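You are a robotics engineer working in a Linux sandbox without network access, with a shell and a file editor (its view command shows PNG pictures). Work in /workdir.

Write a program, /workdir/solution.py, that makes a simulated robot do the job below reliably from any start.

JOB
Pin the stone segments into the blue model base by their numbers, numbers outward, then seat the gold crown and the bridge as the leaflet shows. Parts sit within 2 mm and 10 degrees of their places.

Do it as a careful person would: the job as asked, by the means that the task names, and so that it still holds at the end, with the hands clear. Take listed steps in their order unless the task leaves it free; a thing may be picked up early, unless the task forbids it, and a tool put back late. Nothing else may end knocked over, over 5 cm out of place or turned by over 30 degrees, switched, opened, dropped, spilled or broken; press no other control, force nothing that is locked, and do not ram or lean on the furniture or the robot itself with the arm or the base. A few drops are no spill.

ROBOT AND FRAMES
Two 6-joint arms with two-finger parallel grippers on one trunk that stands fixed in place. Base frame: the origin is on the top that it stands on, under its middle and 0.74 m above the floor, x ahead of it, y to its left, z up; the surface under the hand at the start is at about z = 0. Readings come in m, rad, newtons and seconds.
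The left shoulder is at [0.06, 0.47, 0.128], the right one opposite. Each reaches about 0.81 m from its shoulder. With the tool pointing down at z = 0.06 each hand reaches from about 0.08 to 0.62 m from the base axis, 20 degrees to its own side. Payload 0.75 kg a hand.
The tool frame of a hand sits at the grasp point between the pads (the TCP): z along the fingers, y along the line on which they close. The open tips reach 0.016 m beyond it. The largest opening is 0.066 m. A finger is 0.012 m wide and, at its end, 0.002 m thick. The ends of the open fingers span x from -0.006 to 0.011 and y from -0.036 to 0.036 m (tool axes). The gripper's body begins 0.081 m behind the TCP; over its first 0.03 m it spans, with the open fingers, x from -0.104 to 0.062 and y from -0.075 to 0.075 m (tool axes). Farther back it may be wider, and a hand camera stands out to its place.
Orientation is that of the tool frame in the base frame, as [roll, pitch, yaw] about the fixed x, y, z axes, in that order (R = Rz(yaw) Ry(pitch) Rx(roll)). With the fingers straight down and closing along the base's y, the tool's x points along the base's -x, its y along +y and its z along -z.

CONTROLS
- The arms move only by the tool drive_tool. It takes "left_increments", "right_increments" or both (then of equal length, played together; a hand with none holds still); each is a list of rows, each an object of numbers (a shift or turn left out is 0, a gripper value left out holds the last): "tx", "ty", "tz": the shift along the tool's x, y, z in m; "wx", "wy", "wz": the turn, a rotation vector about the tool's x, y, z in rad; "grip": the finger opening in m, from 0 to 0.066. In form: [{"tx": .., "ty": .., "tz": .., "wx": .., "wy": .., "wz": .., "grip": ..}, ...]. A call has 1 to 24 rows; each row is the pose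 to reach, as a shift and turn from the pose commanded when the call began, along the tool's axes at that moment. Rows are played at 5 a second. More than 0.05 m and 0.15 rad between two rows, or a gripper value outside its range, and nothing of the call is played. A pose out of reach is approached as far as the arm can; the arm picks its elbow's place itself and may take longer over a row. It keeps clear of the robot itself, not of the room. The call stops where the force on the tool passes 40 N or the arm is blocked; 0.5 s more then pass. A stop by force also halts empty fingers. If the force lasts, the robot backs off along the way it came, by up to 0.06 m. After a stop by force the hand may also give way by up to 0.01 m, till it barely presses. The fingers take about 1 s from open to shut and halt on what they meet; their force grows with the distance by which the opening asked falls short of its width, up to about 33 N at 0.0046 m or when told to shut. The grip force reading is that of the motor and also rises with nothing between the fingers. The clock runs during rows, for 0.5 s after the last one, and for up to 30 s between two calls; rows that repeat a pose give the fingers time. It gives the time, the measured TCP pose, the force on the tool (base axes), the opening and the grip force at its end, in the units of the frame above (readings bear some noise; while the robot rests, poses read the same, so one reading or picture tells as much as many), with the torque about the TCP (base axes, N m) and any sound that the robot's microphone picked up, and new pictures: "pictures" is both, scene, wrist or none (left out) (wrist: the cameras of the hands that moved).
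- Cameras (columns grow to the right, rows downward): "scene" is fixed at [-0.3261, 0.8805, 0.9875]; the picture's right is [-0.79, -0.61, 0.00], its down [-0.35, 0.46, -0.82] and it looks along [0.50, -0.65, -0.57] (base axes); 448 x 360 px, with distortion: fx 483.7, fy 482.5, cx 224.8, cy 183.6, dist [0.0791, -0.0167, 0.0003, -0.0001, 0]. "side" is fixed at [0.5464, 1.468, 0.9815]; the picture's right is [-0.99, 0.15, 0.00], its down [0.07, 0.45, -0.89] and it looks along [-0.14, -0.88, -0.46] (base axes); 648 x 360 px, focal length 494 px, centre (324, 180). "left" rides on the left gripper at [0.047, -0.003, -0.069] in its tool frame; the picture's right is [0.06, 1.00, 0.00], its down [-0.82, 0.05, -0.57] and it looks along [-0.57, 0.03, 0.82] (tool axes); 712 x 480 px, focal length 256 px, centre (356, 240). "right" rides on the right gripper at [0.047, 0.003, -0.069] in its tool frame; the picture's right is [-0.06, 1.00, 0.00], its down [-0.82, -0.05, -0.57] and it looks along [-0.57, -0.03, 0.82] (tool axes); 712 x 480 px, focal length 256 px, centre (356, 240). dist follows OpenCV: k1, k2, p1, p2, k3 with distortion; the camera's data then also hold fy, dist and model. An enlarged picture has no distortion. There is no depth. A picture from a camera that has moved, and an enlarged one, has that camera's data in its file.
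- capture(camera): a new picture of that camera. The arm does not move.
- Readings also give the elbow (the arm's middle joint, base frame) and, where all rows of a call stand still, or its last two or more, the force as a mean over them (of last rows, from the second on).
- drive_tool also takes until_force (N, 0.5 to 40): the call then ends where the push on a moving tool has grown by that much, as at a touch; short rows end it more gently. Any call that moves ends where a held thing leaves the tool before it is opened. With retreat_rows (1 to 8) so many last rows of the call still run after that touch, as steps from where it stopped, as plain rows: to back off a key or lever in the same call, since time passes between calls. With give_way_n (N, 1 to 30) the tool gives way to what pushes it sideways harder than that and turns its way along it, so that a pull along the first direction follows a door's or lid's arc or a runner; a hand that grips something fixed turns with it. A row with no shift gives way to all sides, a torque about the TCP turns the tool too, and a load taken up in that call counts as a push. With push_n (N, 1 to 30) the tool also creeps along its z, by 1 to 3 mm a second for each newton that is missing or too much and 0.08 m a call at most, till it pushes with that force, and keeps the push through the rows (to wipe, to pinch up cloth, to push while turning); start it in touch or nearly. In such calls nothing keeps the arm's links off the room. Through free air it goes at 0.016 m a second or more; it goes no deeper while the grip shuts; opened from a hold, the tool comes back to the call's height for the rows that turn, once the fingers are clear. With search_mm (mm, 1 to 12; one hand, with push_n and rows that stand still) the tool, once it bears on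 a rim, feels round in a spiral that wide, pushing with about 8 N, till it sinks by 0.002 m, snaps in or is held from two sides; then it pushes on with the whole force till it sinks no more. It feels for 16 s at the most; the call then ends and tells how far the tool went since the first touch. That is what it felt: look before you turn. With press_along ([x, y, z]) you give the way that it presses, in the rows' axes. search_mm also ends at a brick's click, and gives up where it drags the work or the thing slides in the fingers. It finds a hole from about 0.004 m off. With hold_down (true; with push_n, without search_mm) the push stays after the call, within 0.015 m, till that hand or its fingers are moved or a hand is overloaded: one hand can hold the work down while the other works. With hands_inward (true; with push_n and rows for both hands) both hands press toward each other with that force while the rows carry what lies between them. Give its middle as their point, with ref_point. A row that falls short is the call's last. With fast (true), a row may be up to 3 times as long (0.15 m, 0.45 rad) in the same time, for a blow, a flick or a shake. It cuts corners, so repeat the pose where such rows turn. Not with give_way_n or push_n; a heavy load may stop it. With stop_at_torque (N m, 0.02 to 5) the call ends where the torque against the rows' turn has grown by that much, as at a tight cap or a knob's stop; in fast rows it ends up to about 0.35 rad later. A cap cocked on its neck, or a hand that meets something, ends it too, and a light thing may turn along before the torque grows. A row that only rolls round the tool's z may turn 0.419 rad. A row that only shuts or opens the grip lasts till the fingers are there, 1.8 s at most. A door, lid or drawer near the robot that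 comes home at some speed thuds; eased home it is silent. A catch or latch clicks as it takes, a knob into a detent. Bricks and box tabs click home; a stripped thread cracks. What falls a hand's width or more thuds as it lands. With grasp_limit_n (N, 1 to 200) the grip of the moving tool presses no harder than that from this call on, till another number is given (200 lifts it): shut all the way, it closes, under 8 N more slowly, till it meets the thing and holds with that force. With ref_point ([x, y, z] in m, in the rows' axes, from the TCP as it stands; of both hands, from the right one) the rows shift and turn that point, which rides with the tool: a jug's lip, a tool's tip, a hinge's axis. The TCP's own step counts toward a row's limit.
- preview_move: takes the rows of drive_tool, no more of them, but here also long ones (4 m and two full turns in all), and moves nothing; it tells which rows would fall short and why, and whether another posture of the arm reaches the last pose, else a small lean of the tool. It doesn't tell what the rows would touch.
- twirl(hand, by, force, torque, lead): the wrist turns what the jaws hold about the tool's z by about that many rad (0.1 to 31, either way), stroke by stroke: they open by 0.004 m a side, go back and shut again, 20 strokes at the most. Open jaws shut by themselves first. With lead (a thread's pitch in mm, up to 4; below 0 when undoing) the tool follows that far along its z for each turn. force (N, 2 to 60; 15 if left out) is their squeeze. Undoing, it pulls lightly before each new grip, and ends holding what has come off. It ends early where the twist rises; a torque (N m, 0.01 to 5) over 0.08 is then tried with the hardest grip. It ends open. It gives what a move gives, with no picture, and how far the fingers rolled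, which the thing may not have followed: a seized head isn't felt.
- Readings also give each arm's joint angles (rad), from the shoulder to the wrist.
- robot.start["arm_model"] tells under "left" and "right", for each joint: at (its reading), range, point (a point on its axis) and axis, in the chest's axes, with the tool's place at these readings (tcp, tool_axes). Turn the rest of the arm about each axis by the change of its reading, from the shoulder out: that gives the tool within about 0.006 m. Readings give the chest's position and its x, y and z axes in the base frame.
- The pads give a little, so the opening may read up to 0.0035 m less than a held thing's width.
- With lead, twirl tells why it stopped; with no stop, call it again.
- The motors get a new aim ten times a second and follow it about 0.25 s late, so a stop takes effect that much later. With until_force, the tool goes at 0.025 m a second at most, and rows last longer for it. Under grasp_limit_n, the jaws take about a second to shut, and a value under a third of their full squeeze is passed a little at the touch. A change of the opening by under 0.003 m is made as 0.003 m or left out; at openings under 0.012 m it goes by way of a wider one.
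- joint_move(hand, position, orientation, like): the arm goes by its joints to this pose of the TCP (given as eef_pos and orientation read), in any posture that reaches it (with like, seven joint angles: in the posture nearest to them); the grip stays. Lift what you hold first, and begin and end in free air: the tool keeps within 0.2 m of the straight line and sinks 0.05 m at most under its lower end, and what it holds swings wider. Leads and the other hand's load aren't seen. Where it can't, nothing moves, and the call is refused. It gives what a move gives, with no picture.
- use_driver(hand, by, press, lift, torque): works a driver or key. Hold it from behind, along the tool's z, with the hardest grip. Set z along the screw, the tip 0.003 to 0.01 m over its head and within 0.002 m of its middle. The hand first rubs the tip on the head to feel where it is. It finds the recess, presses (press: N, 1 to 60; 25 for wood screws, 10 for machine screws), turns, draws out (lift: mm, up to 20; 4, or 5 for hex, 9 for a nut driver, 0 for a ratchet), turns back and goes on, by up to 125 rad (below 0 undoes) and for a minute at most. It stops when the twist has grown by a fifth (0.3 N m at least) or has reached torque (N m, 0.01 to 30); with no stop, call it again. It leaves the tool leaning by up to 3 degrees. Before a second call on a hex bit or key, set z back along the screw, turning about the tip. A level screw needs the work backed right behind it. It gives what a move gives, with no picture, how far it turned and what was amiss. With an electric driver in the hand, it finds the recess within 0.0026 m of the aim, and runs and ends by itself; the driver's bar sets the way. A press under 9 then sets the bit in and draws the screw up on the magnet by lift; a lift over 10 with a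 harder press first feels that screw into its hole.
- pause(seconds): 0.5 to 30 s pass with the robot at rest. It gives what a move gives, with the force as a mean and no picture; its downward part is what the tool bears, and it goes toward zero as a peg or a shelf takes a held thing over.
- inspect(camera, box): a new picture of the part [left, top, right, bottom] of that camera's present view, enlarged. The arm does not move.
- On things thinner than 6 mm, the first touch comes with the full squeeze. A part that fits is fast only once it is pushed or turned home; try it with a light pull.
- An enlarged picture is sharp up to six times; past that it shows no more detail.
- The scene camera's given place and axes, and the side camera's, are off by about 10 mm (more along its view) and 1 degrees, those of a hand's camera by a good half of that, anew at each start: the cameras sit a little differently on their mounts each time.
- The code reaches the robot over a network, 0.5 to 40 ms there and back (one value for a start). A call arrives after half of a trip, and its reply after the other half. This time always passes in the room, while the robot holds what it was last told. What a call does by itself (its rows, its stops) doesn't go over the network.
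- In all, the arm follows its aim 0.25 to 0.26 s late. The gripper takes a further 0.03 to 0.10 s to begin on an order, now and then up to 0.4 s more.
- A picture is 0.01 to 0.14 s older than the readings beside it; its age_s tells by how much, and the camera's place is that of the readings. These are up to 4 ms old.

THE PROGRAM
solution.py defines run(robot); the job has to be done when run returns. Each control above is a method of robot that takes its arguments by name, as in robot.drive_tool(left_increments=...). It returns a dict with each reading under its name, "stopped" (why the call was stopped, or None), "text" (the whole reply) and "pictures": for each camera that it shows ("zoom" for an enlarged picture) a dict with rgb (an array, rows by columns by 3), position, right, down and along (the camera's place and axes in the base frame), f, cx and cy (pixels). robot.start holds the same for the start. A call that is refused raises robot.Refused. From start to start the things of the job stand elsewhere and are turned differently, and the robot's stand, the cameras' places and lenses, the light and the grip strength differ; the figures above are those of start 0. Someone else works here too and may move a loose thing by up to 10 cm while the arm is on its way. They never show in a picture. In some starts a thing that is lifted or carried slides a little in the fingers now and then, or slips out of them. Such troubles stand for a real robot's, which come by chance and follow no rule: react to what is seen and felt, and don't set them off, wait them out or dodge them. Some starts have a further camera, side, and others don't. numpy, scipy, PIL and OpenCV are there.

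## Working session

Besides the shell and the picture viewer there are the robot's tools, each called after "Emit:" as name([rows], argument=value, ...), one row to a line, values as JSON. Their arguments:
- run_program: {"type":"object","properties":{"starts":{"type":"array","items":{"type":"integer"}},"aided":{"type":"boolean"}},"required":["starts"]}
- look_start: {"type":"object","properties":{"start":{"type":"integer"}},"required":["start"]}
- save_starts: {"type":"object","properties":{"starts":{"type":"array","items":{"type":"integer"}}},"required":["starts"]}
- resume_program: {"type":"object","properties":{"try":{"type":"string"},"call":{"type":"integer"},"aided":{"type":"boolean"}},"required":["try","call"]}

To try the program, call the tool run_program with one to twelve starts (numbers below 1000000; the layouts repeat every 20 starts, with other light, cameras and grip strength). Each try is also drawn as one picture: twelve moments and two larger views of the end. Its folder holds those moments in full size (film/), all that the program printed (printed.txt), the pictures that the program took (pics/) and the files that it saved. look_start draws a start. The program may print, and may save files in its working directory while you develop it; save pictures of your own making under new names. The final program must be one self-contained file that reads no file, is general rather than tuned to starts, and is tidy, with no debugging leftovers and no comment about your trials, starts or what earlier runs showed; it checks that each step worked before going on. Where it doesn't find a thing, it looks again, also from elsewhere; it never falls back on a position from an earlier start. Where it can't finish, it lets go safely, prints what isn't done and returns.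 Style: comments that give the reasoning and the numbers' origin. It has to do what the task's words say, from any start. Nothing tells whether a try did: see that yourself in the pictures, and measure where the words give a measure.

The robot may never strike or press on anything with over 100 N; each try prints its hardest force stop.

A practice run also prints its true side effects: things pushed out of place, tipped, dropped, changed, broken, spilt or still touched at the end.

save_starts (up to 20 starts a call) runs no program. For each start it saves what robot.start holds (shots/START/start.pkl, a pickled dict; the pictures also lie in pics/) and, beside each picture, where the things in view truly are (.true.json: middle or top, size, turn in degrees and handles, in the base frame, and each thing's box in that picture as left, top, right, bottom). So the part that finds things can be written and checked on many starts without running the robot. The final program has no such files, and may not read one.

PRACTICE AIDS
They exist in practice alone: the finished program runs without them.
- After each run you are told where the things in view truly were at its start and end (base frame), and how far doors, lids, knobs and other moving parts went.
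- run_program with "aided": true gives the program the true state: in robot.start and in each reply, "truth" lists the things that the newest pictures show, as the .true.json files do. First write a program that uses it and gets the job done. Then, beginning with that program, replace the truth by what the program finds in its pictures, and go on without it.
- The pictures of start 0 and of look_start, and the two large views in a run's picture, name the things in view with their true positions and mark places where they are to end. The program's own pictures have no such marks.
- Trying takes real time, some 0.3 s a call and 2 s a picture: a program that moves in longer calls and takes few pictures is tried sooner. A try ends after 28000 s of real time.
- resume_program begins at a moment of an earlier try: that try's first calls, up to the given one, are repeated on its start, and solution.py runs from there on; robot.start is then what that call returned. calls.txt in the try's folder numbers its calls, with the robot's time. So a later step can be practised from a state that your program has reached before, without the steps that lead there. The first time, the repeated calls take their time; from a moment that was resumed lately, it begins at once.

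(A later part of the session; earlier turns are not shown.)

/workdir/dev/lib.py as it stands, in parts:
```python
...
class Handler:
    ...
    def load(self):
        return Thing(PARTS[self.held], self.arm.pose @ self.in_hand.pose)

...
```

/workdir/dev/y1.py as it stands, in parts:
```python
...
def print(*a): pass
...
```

```bash
cd /workdir/dev; cat src/j_survey.py src/k_recognition.py; cat sm.py ed.py off.py snap.py; ls ../runs | tail
```

```text
# ---------------------------------------------------------------------------
# Surveying the table in wide pictures
# ---------------------------------------------------------------------------

DIRECTIONS = np.array([np.cos(np.arange(24) * np.pi / 12), np.sin(np.arange(24) * np.pi / 12)])


def match_outlines(shape, poses, sightings):
    """Shifts each pose so that the shape's convex outline suits the pixels seen in some pictures.

    Returns the shifted poses and their root mean square misfits in metres.
    """
    poses = np.array(poses)
    heights = poses[:, 2, 3].copy()
    for _ in range(2):
        # The height is known to about 2 mm, where an outline's rim is good to 0.5 mm.
        rows, misses = [[0, 0, 0.25]], [0.25 * (heights - poses[:, 2, 3])[:, None]]
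        middle = carry(poses, shape.middle).mean(0)
        for picture, pixels in sightings:
            scale = picture.scale_at(middle)
            reach = (picture.pixels(carry(poses, shape.corners)) @ DIRECTIONS).max(1)
            misses.append(((pixels @ DIRECTIONS).max(0) + 0.4 - reach) / scale)
            rows += list(((picture.pixels(middle + MM * np.eye(3)) - picture.pixels(middle)) @ DIRECTIONS).T / (scale * MM))
        rows, misses = np.array(rows), np.hstack(misses)
        steps = misses @ np.linalg.pinv(rows).T
        poses[:, :3, 3] += steps
    return poses, np.sqrt(((misses - steps @ rows.T) ** 2).mean(1))


def rim_of(pixels):
    return cv2.convexHull(pixels.astype(np.float32))[:, 0]


def ground_area(picture, pixels, height):
    return cv2.contourArea(rim_of(picture.at_height(rim_of(pixels), height)[:, :2].clip(-1.5, 1.5)))


def covered(picture, things, grow=2):
    """The pixels that things take up."""
    mask = np.zeros(picture.size[::-1], bool)
    for thing in things:
        for loft in thing.shape.lofts:
            corners = carry(thing.pose, np.vstack([loft.outer_corners, loft.samples[:, :3]]))
            ahead = (corners - picture.eye) @ picture.pose[:3, 2] > 0.03
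            if ahead.sum() > 2:
                mask |= outline_mask(picture, corners[ahead], grow)
    return mask


def find_base(colours, leaflets, seated=()):
    """The Fit of the base in a picture, else only the middle of what may be the base, else None."""
    picture, guess = colours.picture, None
    blue = opened(colours.blue & ~covered(picture, leaflets))
    for pixels in regions(blue, 60)[:4]:
        middle = picture.at_height(pixels.mean(0), BASE_TOP)
        # The block's top has 56 square cm; the other model's blue frame lies beyond the mast.
        if not 15e-4 < ground_area(picture, pixels, BASE_TOP) < 110e-4 or middle[1] > 0.12:
            continue
        guess = middle if guess is None else guess
        poses, misfits = match_outlines(BLUE_BLOCK, shift(*middle) @ turn("z", np.arange(90) * 4 * DEG), [(picture, rim_of(pixels))])
        lowest = np.flatnonzero((misfits <= np.roll(misfits, 1)) & (misfits < np.roll(misfits, -1)))
        for pose in poses[lowest[np.argsort(misfits[lowest])][:3]]:
            blockers = [hand_in(picture)] + [Thing(PARTS[name], pose @ ON_BASE[name]) for name in seated]
            fit = fit_edges(picture, BASE_FACE, Fit(pose, spread((2 * MM, 2 * MM, 6 * MM), 2.5 * DEG)), blockers)
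            # Fitted once more with hardly any prior, it tells what this picture alone shows.
            fit = fit_edges(picture, BASE_FACE, Fit(fit.pose, spread(10 * MM, 5 * DEG)), blockers, fit.pose, 2)
            if fit.match > 0.8 and fit.count > 120:
                return fit
    return guess


def hand_in(picture):
    return Thing(hand_shape(round(picture.opening, 3)), picture.hand)


def find_wall(views):
    """How far the table reaches to the right (its least y), less a margin."""
    sides = []
    for colours in views:
        ground = colours.picture.at_height(np.argwhere(opened(colours.table, 5))[:, ::-1], 0)
        sides += list(ground[(ground[:, 0] > 0.15) & (ground[:, 0] < 0.45), 1])
    sides = np.sort(sides)
    # The table goes on without a break; what lies beyond a gap is not table.
    thin = np.flatnonzero(sides[40:] - sides[:-40] > 6 * MM)
    thin = thin[sides[thin] < SHOULDER[1]]
    return sides[thin[-1] + 40 if len(thin) else 0] + 3 * MM


LEAFLET_WIDTH, LEAFLET_HEIGHT, LEAFLET_LEAN = 0.42, 0.27, 0.5     # an A3 sheet, 63 degrees steep


def leaflet_foot(colours, pixels):
    """The length and the pose (x away from the robot) of the edge on which a sheet stands."""
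    rim = rim_of(colours.picture.at_height(pixels, 0)[:, :2].clip(-1.5, 1.5))
    rim = cv2.approxPolyDP(rim, 3 * MM, True)[:, 0]
    best = 0, None
    for start, end in zip(rim, np.roll(rim, -1, axis=0)):
        length = np.linalg.norm(end - start)
        pose = shift(*(start + end) / 2, 0) @ turn("z", np.arctan2(end[0] - start[0], start[1] - end[1]))
        if pose[0, 0] > 0.7 and length > best[0] and pose[0, 3] < 0.7:
            before = colours.picture.pixels(carry(pose, np.linspace((-0.012, -length / 2, 0), (-0.012, length / 2, 0), 30)))
            if sample(colours.table.astype(np.float32), before[None]).mean() > 0.3:
                best = length, pose
    return best


def find_leaflets(views, margin):
    """The wedges that the large pale sheets take up."""
    sheets = []
    for colours in views:
        paper = cv2.morphologyEx(colours.pale.astype(np.uint8), cv2.MORPH_CLOSE, np.ones((5, 5), np.uint8))
        sheets += [(colours.picture, pixels, *leaflet_foot(colours, pixels)) for pixels in regions(opened(paper), 400)
                   if ground_area(colours.picture, pixels, 0) > 0.016]
    sheets.sort(key=lambda sheet: -sheet[2])
    leaflets = []
    while sheets and sheets[0][2] > 0.06:
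        pose, span, others = sheets[0][3], np.zeros(2), []
        for sheet in sheets:
            eye, rays = carry(inverse(pose), sheet[0].eye), sheet[0].rays(sheet[1]) @ pose[:3, :3]
            slope = np.array([1, 0, -LEAFLET_LEAN])
            along = eye[1] - rays[:, 1] * (eye @ slope) / np.maximum(rays @ slope, 1e-3)
            wider = np.array([min(span[0], np.percentile(along, 0.5)), max(span[1], np.percentile(along, 99.5))])
            if np.ptp(wider) < LEAFLET_WIDTH + 0.05 or sheet is sheets[0]:
                span = wider
            else:
                others.append(sheet)
        # What has not been seen of it may be on either side.
        span += np.array([-1, 1]) * max(LEAFLET_WIDTH - np.ptp(span), 0)
        profile = np.array([(0, 0), (LEAFLET_LEAN * LEAFLET_HEIGHT, LEAFLET_HEIGHT), (0.2, 0)])
        wedge = Loft([[(x / MM, y / MM, z / MM) for x, z in profile] for y in span], "white", spacing=30)
        leaflets.append(Thing(Shape([wedge]), pose, margin))
        sheets = others
    return leaflets


class Plan:
    """A map of the table from above, in cells of a millimetre."""
    CORNER, SIZE = np.array([-0.08, -0.70]), (640, 900)

    def __init__(self, views, hiding, rim=2):
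        self.views = views
        self.cells = np.stack(np.meshgrid(*map(np.arange, self.SIZE)), -1) * MM + self.CORNER
        self.clear = [colours.free & ~covered(colours.picture, hiding, rim) for colours in views]

    def share(self, kind, height):
        """For each cell at a height, the share of the views that show a kind of colour; NaN if none see it."""
        points = np.dstack([self.cells, np.full(self.cells.shape[:2], height)])
        votes = voters = 0
        for colours, clear in zip(self.views, self.clear):
            pixels = colours.picture.pixels(points)
            near = np.linalg.norm(points - colours.picture.eye, axis=-1) < 0.5
            seen = sample(clear.astype(np.float32), pixels) * colours.picture.holds(pixels) * near
            votes, voters = votes + seen * sample(getattr(colours, kind).astype(np.float32), pixels), voters + seen
        return votes / np.where(voters > 0.5, voters, np.nan)

    def bars(self, kind, height):
        """The pose (x lengthwise), length and width of each patch of a colour at a height."""
        mask = cv2.morphologyEx((self.share(kind, height) > 0.6).astype(np.uint8), cv2.MORPH_CLOSE, np.ones((5, 5), np.uint8))
        for cells in regions(opened(mask, 7), 1200):
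            middle, sides, angle = cv2.minAreaRect(cells.astype(np.float32))
            middle, angle = np.array(middle) * MM + self.CORNER, angle + 90 * (sides[0] < sides[1])
            if middle[0] > 0.03:    # behind the mast, the table ends
                yield shift(*middle, height) @ turn("z", angle * DEG), max(sides) * MM, min(sides) * MM

    def racks(self):
        return [Thing(rack, pose) for pose, length, width in self.bars("pale", RACK_TOP) for rack in RACKS
                if abs(length - rack.length) < 14 * MM and abs(width - 40 * MM) < 10 * MM]

    def stands(self):
        return [Thing(STAND, shift(0, 0, -STAND_TOP) @ pose) for pose, length, width in self.bars("dark", STAND_TOP)
                if abs(length - 100 * MM) < 14 * MM and abs(width - 40 * MM) < 12 * MM]

    def spots(self, kind):
        """Where there are things of a part's colour ("warm" or "porcelain") and of about its size."""
        found = []
        for colours, clear in zip(self.views, self.clear):
            picture = colours.picture
            for pixels in regions(cv2.dilate((getattr(colours, kind) & clear).astype(np.uint8), np.ones((3, 3), np.uint8)), 30):
                middle = picture.at_height(pixels.mean(0), 12 * MM)
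                area = len(pixels) / picture.scale_at(middle) ** 2
                slant = np.linalg.norm((middle - picture.eye)[:2]) / picture.eye[2]
                red, blue = (np.median(tint[pixels[:, 1], pixels[:, 0]]) for tint in (colours.red, colours.blueness))
                if 0.6e-4 < area < 16e-4 and slant < 1.3 and red < 0.6 and blue < -0.05:
                    found.append((slant, middle))
        spots = []
        # The steepest view places a thing best; in a slanting one it shifts with its height.
        for slant, middle in sorted(found, key=lambda spot: spot[0]):
            if all(np.linalg.norm(middle - other) > (14 + 14 * slant) * MM for other in spots):
                spots.append(middle)
        return spots

    @cached_property
    def table(self):
        return self.share("table", 0)

    def is_bare(self, point):
        column, row = np.clip((point[:2] - self.CORNER) / MM, 3, np.subtract(self.SIZE, 4)).astype(int)
        return self.table[row - 3:row + 4, column - 3:column + 4].mean() > 0.8

    def ground(self):
        """What else lies about, as Things, and a few points with much bare table round them."""
        clutter = []
        for cells in regions(opened(self.table < 0.3, 5), 100):
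            rim = cv2.approxPolyDP(rim_of(cells), 1.0, True)[:, 0] + self.CORNER / MM
            # The other loose things are up to 16 mm high; what lies beyond the table's edge doesn't count.
            if len(rim) > 2 and np.ptp(rim, axis=0).max() < 200:
                clutter.append(Thing(Shape([Loft([[(x, y, z) for x, y in rim] for z in (0, 17)], "black", spacing=50)]), np.eye(4), MM))
        room = cv2.distanceTransform((cv2.blur(np.nan_to_num(self.table), (5, 5)) > 0.6).astype(np.uint8), cv2.DIST_L2, 5) * MM
        # The hand can lean every way where it is about 0.35 m from the shoulder.
        reach = np.linalg.norm(self.cells - SHOULDER[:2], axis=-1)
        worth, points = np.minimum(room, 0.06) - 0.2 * abs(reach - 0.35) - (room < 0.025) - (self.cells[..., 1] > 0.1), []
        while len(points) < 3 and worth.max() > -0.5:
            points.append(self.cells.reshape(-1, 2)[worth.argmax()])
            worth -= np.linalg.norm(self.cells - points[-1], axis=-1) < 0.08
        return clutter, np.array(points)


# ---------------------------------------------------------------------------
# Telling which part lies how
# ---------------------------------------------------------------------------

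def resting(shape, down):
    """The pose in which a shape rests on the level z = 0, with a way in its own axes downward."""
    pose = np.eye(4)
    pose[:3, :3] = Rotation.align_vectors([(0, 0, -1)], [down])[0].as_matrix()
    middle = carry(pose, shape.middle)
    return shift(-middle[0], -middle[1], -carry(pose, shape.corners)[:, 2].min()) @ pose


def rests(name):
    """The ways in which a part rests: upright, on an end (a cut face), on a side or upside down."""
    if name in SEGMENTS:
        left, right = (cut[2] * DEG for cut in CUTS[name])
        downs = [(0, 0, -1), (-np.cos(left), -np.sin(left), 0), (np.cos(right), np.sin(right), 0), (0, 1, 0), (0, -1, 0)]
    elif name == "crown":
        downs = [(0, 0, -1), (1, 0, 0), (0, 1, 0), (0, 0, 1)]
    else:
        downs = [(0, 0, -1), (0, 1, 0), (0, -1, 0), (0, 0, 1)]
    return np.array([resting(PARTS[name], down) for down in downs])


def error_of(name, pose, goal):
    """How far (m, rad) a part's pose is from another; the crown looks the same after half a turn."""
    middle = shift(*PARTS[name].middle)
    halves = (0, np.pi) if name == "crown" else (0,)
    return min((gap_between(pose @ middle, goal @ middle @ turn("z", half)) for half in halves), key=lambda gap: gap[1])


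PAINTS = ("stone", "brass", "red", "gold", "white")


class View:
    """A picture in which parts are sought, and the things that may hide them."""

    def __init__(self, colours, others):
        self.picture = colours.picture
        self.blockers = [hand_in(self.picture)] + [thing for thing in others if in_sight(self.picture, thing)]
        red, blue = colours.red, colours.blueness
        warm = np.clip((red - blue - 0.25) / 0.2, 0, 1)
        crimson = np.clip((red + blue - 0.25) / 0.25, 0, 1) * warm
        yellow = np.clip((-blue - 1.45 * red) / 0.3, 0, 1) * warm
        # Metal may mirror the lamps, and then it is white.
        glare = 0.55 * ((colours.bright > 1.1 * colours.level) & ~colours.table)
        chances = {"stone": warm * (1 - crimson) * (1 - 0.6 * yellow), "red": 1.5 * crimson + 0.2 * warm,
                   "brass": np.maximum(warm * (1 - crimson) * (0.6 + 0.6 * yellow), glare),
                   "gold": np.maximum(1.3 * yellow, glare),
                   "white": (np.hypot(red - 0.18, blue + 0.12) < 0.13) & (colours.bright > 0.6 * colours.level)}
        known = covered(self.picture, [thing for thing in self.blockers if thing.shape in PARTS.values()])
        # From -1 to about 1: how much a pixel speaks against or for each paint.
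        self.odds = np.dstack([(2 * chances[paint] - 1) * (colours.free & ~known) for paint in PAINTS]).astype(np.float32)

    def likely_poses(self, shape, poses, reach):
        """Slides each pose by up to `reach` over its level, to where the colours suit it best.

        Returns the poses and their scores, in square millimetres that suit.
        """
        picture, grain = self.picture, 0.8 * MM
        middles = carry(poses, shape.middle)
        shrink = 1 / (grain * picture.scale_at(middles.mean(0)))
        half, slack = int(shape.radius / grain) + 2, int(reach / grain) + 1
        used = sorted({PAINTS.index(loft.paint) for loft in shape.lofts})
        odds = cv2.resize(self.odds[..., used], None, fx=shrink, fy=shrink, interpolation=cv2.INTER_AREA)
        masks = np.eye(len(PAINTS) + 1, dtype=np.float32)[:, 1:][:, used]
        centres = picture.pixels(middles)
        corners = [(picture.pixels(carry(poses, loft.outer_corners)) - centres[:, None]) * shrink + half for loft in shape.lofts]
        orders = paint_order(shape, poses, picture.eye)
        poses, scores = poses.copy(), np.zeros(len(poses))
        for i, centre in enumerate(centres):
            labels = painted(shape, [each[i] for each in corners], orders[i], (2 * half + 1,) * 2)
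            window = cv2.warpAffine(odds, np.c_[np.eye(2), half + slack + 0.5 - (centre + 0.5) * shrink], (2 * (half + slack) + 1,) * 2)
            _, scores[i], _, place = cv2.minMaxLoc(cv2.matchTemplate(window, masks[labels], cv2.TM_CCORR))
            poses[i, :3, 3] += picture.at_height(centre + (np.array(place) - slack) / shrink, middles[i, 2]) - middles[i]
        return poses, scores * (grain / MM) ** 2

    def colour_score(self, shape, pose):
        """The square millimetres of the picture that suit a shape's paints, less those that don't."""
        picture = self.picture
        corners = [picture.pixels(carry(pose, loft.outer_corners)) for loft in shape.lofts]
        labels = painted(shape, corners, paint_order(shape, pose, picture.eye), picture.size)[::2, ::2]
        inside = labels > 0
        return 4 * self.odds[::2, ::2][inside, labels[inside] - 1].sum() / (MM * picture.scale_at(pose[:3, 3])) ** 2

    def digit_match(self, number, pose):
        """How like its number (up to 1) a segment's outer face looks; None if that does not show."""
        x, z = np.meshgrid(np.arange(3.125, -3.2, -0.25), np.arange(9.725, 1.4, -0.25))
        face = carry(pose, np.column_stack([x.ravel(), np.full(x.size, PROFILE[0][0] + 0.2), z.ravel()]) * MM)
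        picture, pixels = self.picture, self.picture.pixels(face)
        if unit(picture.eye - face.mean(0)) @ pose[:3, 1] < 0.25 or not picture.holds(pixels).all():
            return None
        if hidden(picture, face[::7], self.blockers).mean() > 0.15:
            return None
        patch = sample(picture.rgb[..., 0], pixels.reshape(*x.shape, 2))
        if patch.std() < 0.12 * patch.mean():
            return 0.0
        return cv2.matchTemplate(-patch, cv2.resize(DIGITS[number], None, fx=2, fy=2), cv2.TM_CCOEFF_NORMED).max()


def in_sight(picture, thing):
    """Whether any of a thing may lie within a picture's frame."""
    way = thing.middle - picture.eye
    distance = np.linalg.norm(way)
    axis, corner = unit(picture.rays([picture.size / 2, (0, 0)]))
    return np.arccos(way @ axis / distance) < 1.2 * np.arccos(axis @ corner) + np.arcsin(min(thing.shape.radius / distance, 1))


def paint_order(shape, poses, eye):
    """A shape's lofts from the farthest to the nearest."""
    return np.argsort(-np.linalg.norm(carry(poses, [loft.corners.mean(0) for loft in shape.lofts]) - eye, axis=-1))


def painted(shape, corners, order, size):
    """An image of the paints' numbers (from 1), given the pixels of each loft's corners."""
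    labels = np.zeros(size[::-1], np.uint8)
    for index in order:
        outline = cv2.convexHull((corners[index] * 8).astype(np.int32))
        cv2.fillConvexPoly(labels, outline, 1 + PAINTS.index(shape.lofts[index].paint), shift=3)
    return labels


@dataclass(eq=False)
class Guess:
    """A part in a pose, and how well that explains the views so far."""
    name: object
    fit: Fit
    score: float = 0.0
    matches: list = field(default_factory=list)
    read: bool = False      # its number has been seen where it should be

    def weigh(self, views):
        """Fits it to the views that it has not met yet."""
        for view in views[len(self.matches):]:
            # Pictures from different postures agree to about 0.4 mm.
            prior = Fit(self.fit.pose, self.fit.cov + spread(0.4 * MM, 0.4 * DEG))
            self.fit = fit_edges(view.picture, PARTS[self.name], prior, view.blockers)
            self.matches.append(self.fit.match)
            # The right shape finds over 0.9 of its edges and a wrong one about 0.7; the right
            # digit matches by 0.9 and a wrong one by 0.6. The weights make these as telling as the colours.
            self.score += view.colour_score(PARTS[self.name], self.fit.pose) + 200 * (self.fit.match - 1)
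            digit = view.digit_match(self.name, self.fit.pose) if self.name in SEGMENTS else None
            if digit is not None:
                self.score += 250 * (max(digit, 0.4) - 0.7)
                self.read |= digit > 0.78
        return self

    def differs(self, other):
        return self.name != other.name or error_of(self.name, self.fit.pose, other.fit.pose)[1] > 25 * DEG


def first_guesses(view, names, spot, level, sockets, leaning):
    """The likeliest ways in which the named parts may rest or lean on a level near a spot, or sit in their sockets."""
    yaws = turn("z", np.arange(30) * 12 * DEG)
    leans = [turn(axis, angle) for axis in "xy" for angle in (-0.4, 0.4)] if leaning else [np.eye(4)]
    found = []
    for name in names:
        for rest, lean in product(rests(name), leans):
            rest = resting(PARTS[name], -(lean @ rest)[2, :3])
            poses, scores = view.likely_poses(PARTS[name], shift(*spot[:2], level) @ yaws @ rest, 14 * MM)
            peaks = np.flatnonzero((scores >= np.roll(scores, 1)) & (scores > np.roll(scores, -1)))
            found += [(scores[i], name, poses[i]) for i in peaks]
        near = [pose for pose in sockets(name) if np.linalg.norm((pose[:3, 3] - spot)[:2]) < 25 * MM]
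        if near:
            poses, scores = view.likely_poses(PARTS[name], np.array(near), 3 * MM)
            found += [(score, name, pose) for score, pose in zip(scores, poses)]
    found.sort(key=lambda guess: -guess[0])
    return [Guess(name, Fit(pose, spread(1.2 * MM, 5 * DEG))) for score, name, pose in found[:32] if score > 0.7 * found[0][0]]


def look_alikes(guess, names):
    """The guesses with the same body in the same place, but another number or the other side out."""
    halves = (0, np.pi) if guess.name in (1, 2, 7, 8, 9, "bridge") else (0,)
    family = next((family for family in ((1, 2, 7, 8, 9), (4, 5, 6)) if guess.name in family), (guess.name,))
    return [Guess(name, Fit(guess.fit.pose @ turn("z", half), spread(0.8 * MM, 3 * DEG)))
            for name in family if name in names for half in halves]


def best_guesses(guesses, views, names):
    """The guesses that differ from each other and are still worth keeping, the best first."""
    guesses = [guess.weigh(views) for guess in guesses]
    guesses += [guess.weigh(views) for guess in look_alikes(max(guesses, key=lambda guess: guess.score), names)]
    kept = []
    for guess in sorted(guesses, key=lambda guess: -guess.score):
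        if not kept or (guess.score > kept[0].score - 120 and all(guess.differs(other) for other in kept)):
            kept.append(guess)
    return kept[:12]
"""compact summary of runs: python3 sm.py 022 [start]"""
import sys,glob,re
for f in sorted(glob.glob(f'/workdir/runs/{sys.argv[1]}_start{sys.argv[2] if len(sys.argv)>2 else "*"}/dev.txt'),key=lambda f:int(re.findall(r'start(\d+)',f)[0])):
    out=f.split('/')[-2]+':'; L=open(f).read().split('\n'); n=0
    for l in L:
        m=re.match(r' *(\d+) +(\d+)s p(-?\d+) (.*)',l)
        if not m:
            if l.strip() and not l.startswith(' ') and l[:60] not in out: out+=' !!'+l[:60]
            continue
        c,t,p,x=m.groups(); w=x.split()
        if x.startswith('=='): out+=f' |{w[1]}@{c}'
        elif x.startswith(' plan'): out+=f' {w[-1][0].upper()}{w[3]}/{w[5]}'
        elif x.startswith('  in'): n+=1
        elif x.startswith('  left'):
            v=[float(a) for a in re.findall(r'-?\d+\.\d',x)]; out+=(f'x{n}' if n>1 else '')+('' if max(map(abs,v[:3]))<1.3 and max(map(abs,v[3:]))<4 else '~%.0f/%.0f'%(max(map(abs,v[:3])),max(map(abs,v[3:])))); n=0
        elif x.startswith('  check'):
            v=[float(a) for a in re.findall(r'-?\d+\.\d+',x)]; out+=(f'x{n}' if n>1 else '')+('' if v[0]>.8 and max(map(abs,v[1:4]))<1 and max(map(abs,v[4:7]))<4 and (len(v)<8 or v[7]>.75) else f' <p{p} '+x[8:].replace(' | ','|')+'>'); n=0
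        elif x.startswith('PREVIEW'): out+=' pv'
        elif x.startswith('  swung') and max(abs(float(a)) for a in re.findall(r'-?\d+\.\d+',x))<1.5: out+=' sw'
        elif x.startswith(('  pressed','TROUBLE','NOWAY','  swung','SOUND','Trace','CHECK')): out+=f' [{c} p{p} {x.strip().replace('TROUBLE','T:').replace('there is ','').replace('it has ','')[:48 if 'swung' in x or 'pressed' in x else 26]}]'; n=0
        elif x.startswith('survey'): out+=' S('+','.join(w[1:4])+')'
        elif x.startswith("['") and x.count(',')<10: out+=' miss'+','.join(k for k in '1 2 3 4 5 6 7 8 9 crown bridge'.split() if repr(k) not in x)
    print(out[:1500],f'END {c} {t}s')
def sub(f,a,b,n=1):
    f='/workdir/dev/src/'+f; s=open(f).read(); assert a in s,(f,a); open(f,'w').write(s.replace(a,b,n))
def between(f,a,b,new):
    """replace from the start of a up to (not including) b"""
    f='/workdir/dev/src/'+f; s=open(f).read(); i=s.index(a); j=s.index(b,i+1) if b else len(s); open(f,'w').write(s[:i]+new+s[j:])
"""offline access to snapshots"""
from dbg import *
import lib
exec(open('/workdir/dev/xdev.py').read().split('_look=Arm.look')[0].replace('def fmt','def _fmt').replace('def dev(','def _dev(').replace('def devfit(','def _devfit('))
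_x=open('/workdir/dev/xdev.py').read(); exec('class Tap: pass\n'+_x[_x.index('import io, base64'):_x.index('_follow=Arm.follow')])
def snap(run,call=None,tag=None):
    D=load_run(run)
    if call is None: call=[k for k,v in D['snaps'].items() if v[0]==tag][0]
    return restore(base64.b64encode(D['snaps'][call][1]),None)
"""python3 snap.py RUN CALL -> snapdata.py"""
import pickle,sys,base64,glob
D=pickle.load(open(glob.glob(f'/workdir/runs/{sys.argv[1]}/log.pkl')[0],'rb'))
if len(sys.argv)<3: print({k:v[0] for k,v in D['snaps'].items()})
else: open('snapdata.py','w').write('SNAP=%r\nSNAP_CALL=%s\nDEV["limit"]=SNAP_CALL+%s\n'%(base64.b64encode(D['snaps'][int(sys.argv[2])][1]).decode(),sys.argv[2],(sys.argv+['9999'])[3]))
021_start0
022_start0
022_start1
023_start0
024_start0
024_start1
024_start2
024_start3
025_start2
025_start3
```

```bash
cd /workdir/dev; python3 - <<'E'
import pickle,re,collections
D=pickle.load(open('/workdir/runs/025_start2/log.pkl','rb'))
c=collections.Counter(re.sub(r'-?\d+\.?\d*','N',t)[:260] for p,t in D['oracle'])
for k,v in c.most_common(8): print(v,repr(k))
n=0
for p,t in D['oracle']:
    if 'fall short' in t and n<4: print(t[:420]); n+=1
E
grep -h STOP ../runs/024_start*/dev.txt | cut -c1-420 | head -5
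```

```text
228 'every row is in reach'
5 "right hand would fall short: row N (row N: the arm would meet the robot's body; short by N m and N rad; no clear posture reaches the last pose from here; it does with the tool turned by [N, N, N] rad about the base axes)"
4 "right hand would fall short: row N, N, N, N, N, N (row N: the arm would meet the robot's body; short by N m and N rad; no clear posture reaches the last pose from here)"
4 "right hand would fall short: row N, N (row N: the arm would meet the robot's body; short by N m and N rad; no clear posture reaches the last pose from here; it does with the tool turned by [N, N, N] rad about the base axes)"
3 "right hand would fall short: row N, N (row N: the arm would meet the robot's body; short by N m and N rad; no clear posture reaches the last pose from here)"
3 "right hand would fall short: row N, N, N, N, N (row N: the arm would meet the robot's body; short by N m and N rad; no clear posture reaches the last pose from here)"
2 "right hand would fall short: row N, N, N, N (row N: the arm would meet the robot's body; short by N m and N rad; no clear posture reaches the last pose from here)"
2 "right hand would fall short: row N, N, N (row N: the arm would meet the robot's body; short by N m and N rad; no clear posture reaches the last pose from here; it does with the tool turned by [N, N, N] rad about the base axes)"
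right hand would fall short: row 19, 20, 21, 22, 23, 24 (row 19: the arm would meet the robot's body; short by 0.003 m and 0.0 rad; no clear posture reaches the last pose from here)
right hand would fall short: row 21, 22, 23, 24 (row 21: the arm would meet the robot's body; short by 0.004 m and 0.0 rad; no clear posture reaches the last pose from here)
right hand would fall short: row 23, 24 (row 23: the arm would meet the robot's body; short by 0.005 m and 0.0 rad; no clear posture reaches the last pose from here)
right hand would fall short: row 13, 14, 15, 16, 17, 18, 19, 20, 21, 22, 23, 24 (row 13: the arm would meet the robot's body; short by 0.012 m and 0.087 rad; another posture of the arm reaches the last pose)
 153  257s p41 STOP [ 0.34 -0.4   2.72  0.03  0.84 -0.83] [ 0.35 -0.48  2.67  0.02  0.97 -0.82] ["right hand out of reach, approached as far as the arm can: row 1 (row 1: the arm would meet the robot's body; short by 0.004 m and 0.0 rad)", "right joints allow a turn about the tool's z of: [1.745, 0.0]"]
 188  301s p49 STOP [ 0.34 -0.41  2.71  0.03  0.84 -0.83] [ 0.37 -0.48  2.67  0.01  0.97 -0.79] ["right hand out of reach, approached as far as the arm can: row 1 (row 1: the arm would meet the robot's body; short by 0.004 m and 0.0 rad)", "right joints allow a turn about the tool's z of: [1.745, 0.0]"]
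 218  344s p57 STOP [ 0.35 -0.42  2.7   0.02  0.85 -0.83] [ 0.38 -0.48  2.67  0.    0.98 -0.79] ["right hand out of reach, approached as far as the arm can: row 2 (row 2: the arm would meet the robot's body; short by 0.014 m and 0.017 rad)", "right joints allow a turn about the tool's z of: [1.745, 0.0]"]
 228  357s p59 STOP [ 1.14  0.58  0.65 -0.12  1.8   1.23] [ 1.12  0.6   0.73 -0.09  1.76  1.24] ["right joints allow a turn about the tool's z of: [1.745, -4.189]"]
 257  398s p67 STOP [ 0.36 -0.43  2.71  0.03  0.84 -0.83] [ 0.37 -0.48  2.67 -0.01  0.97 -0.78] ["right hand out of reach, approached as far as the arm can: row 2 (row 2: the arm would meet the robot's body; short by 0.013 m and 0.017 rad)", "right joints allow a turn about the tool's z of: [1.745, 0.0]"]
```

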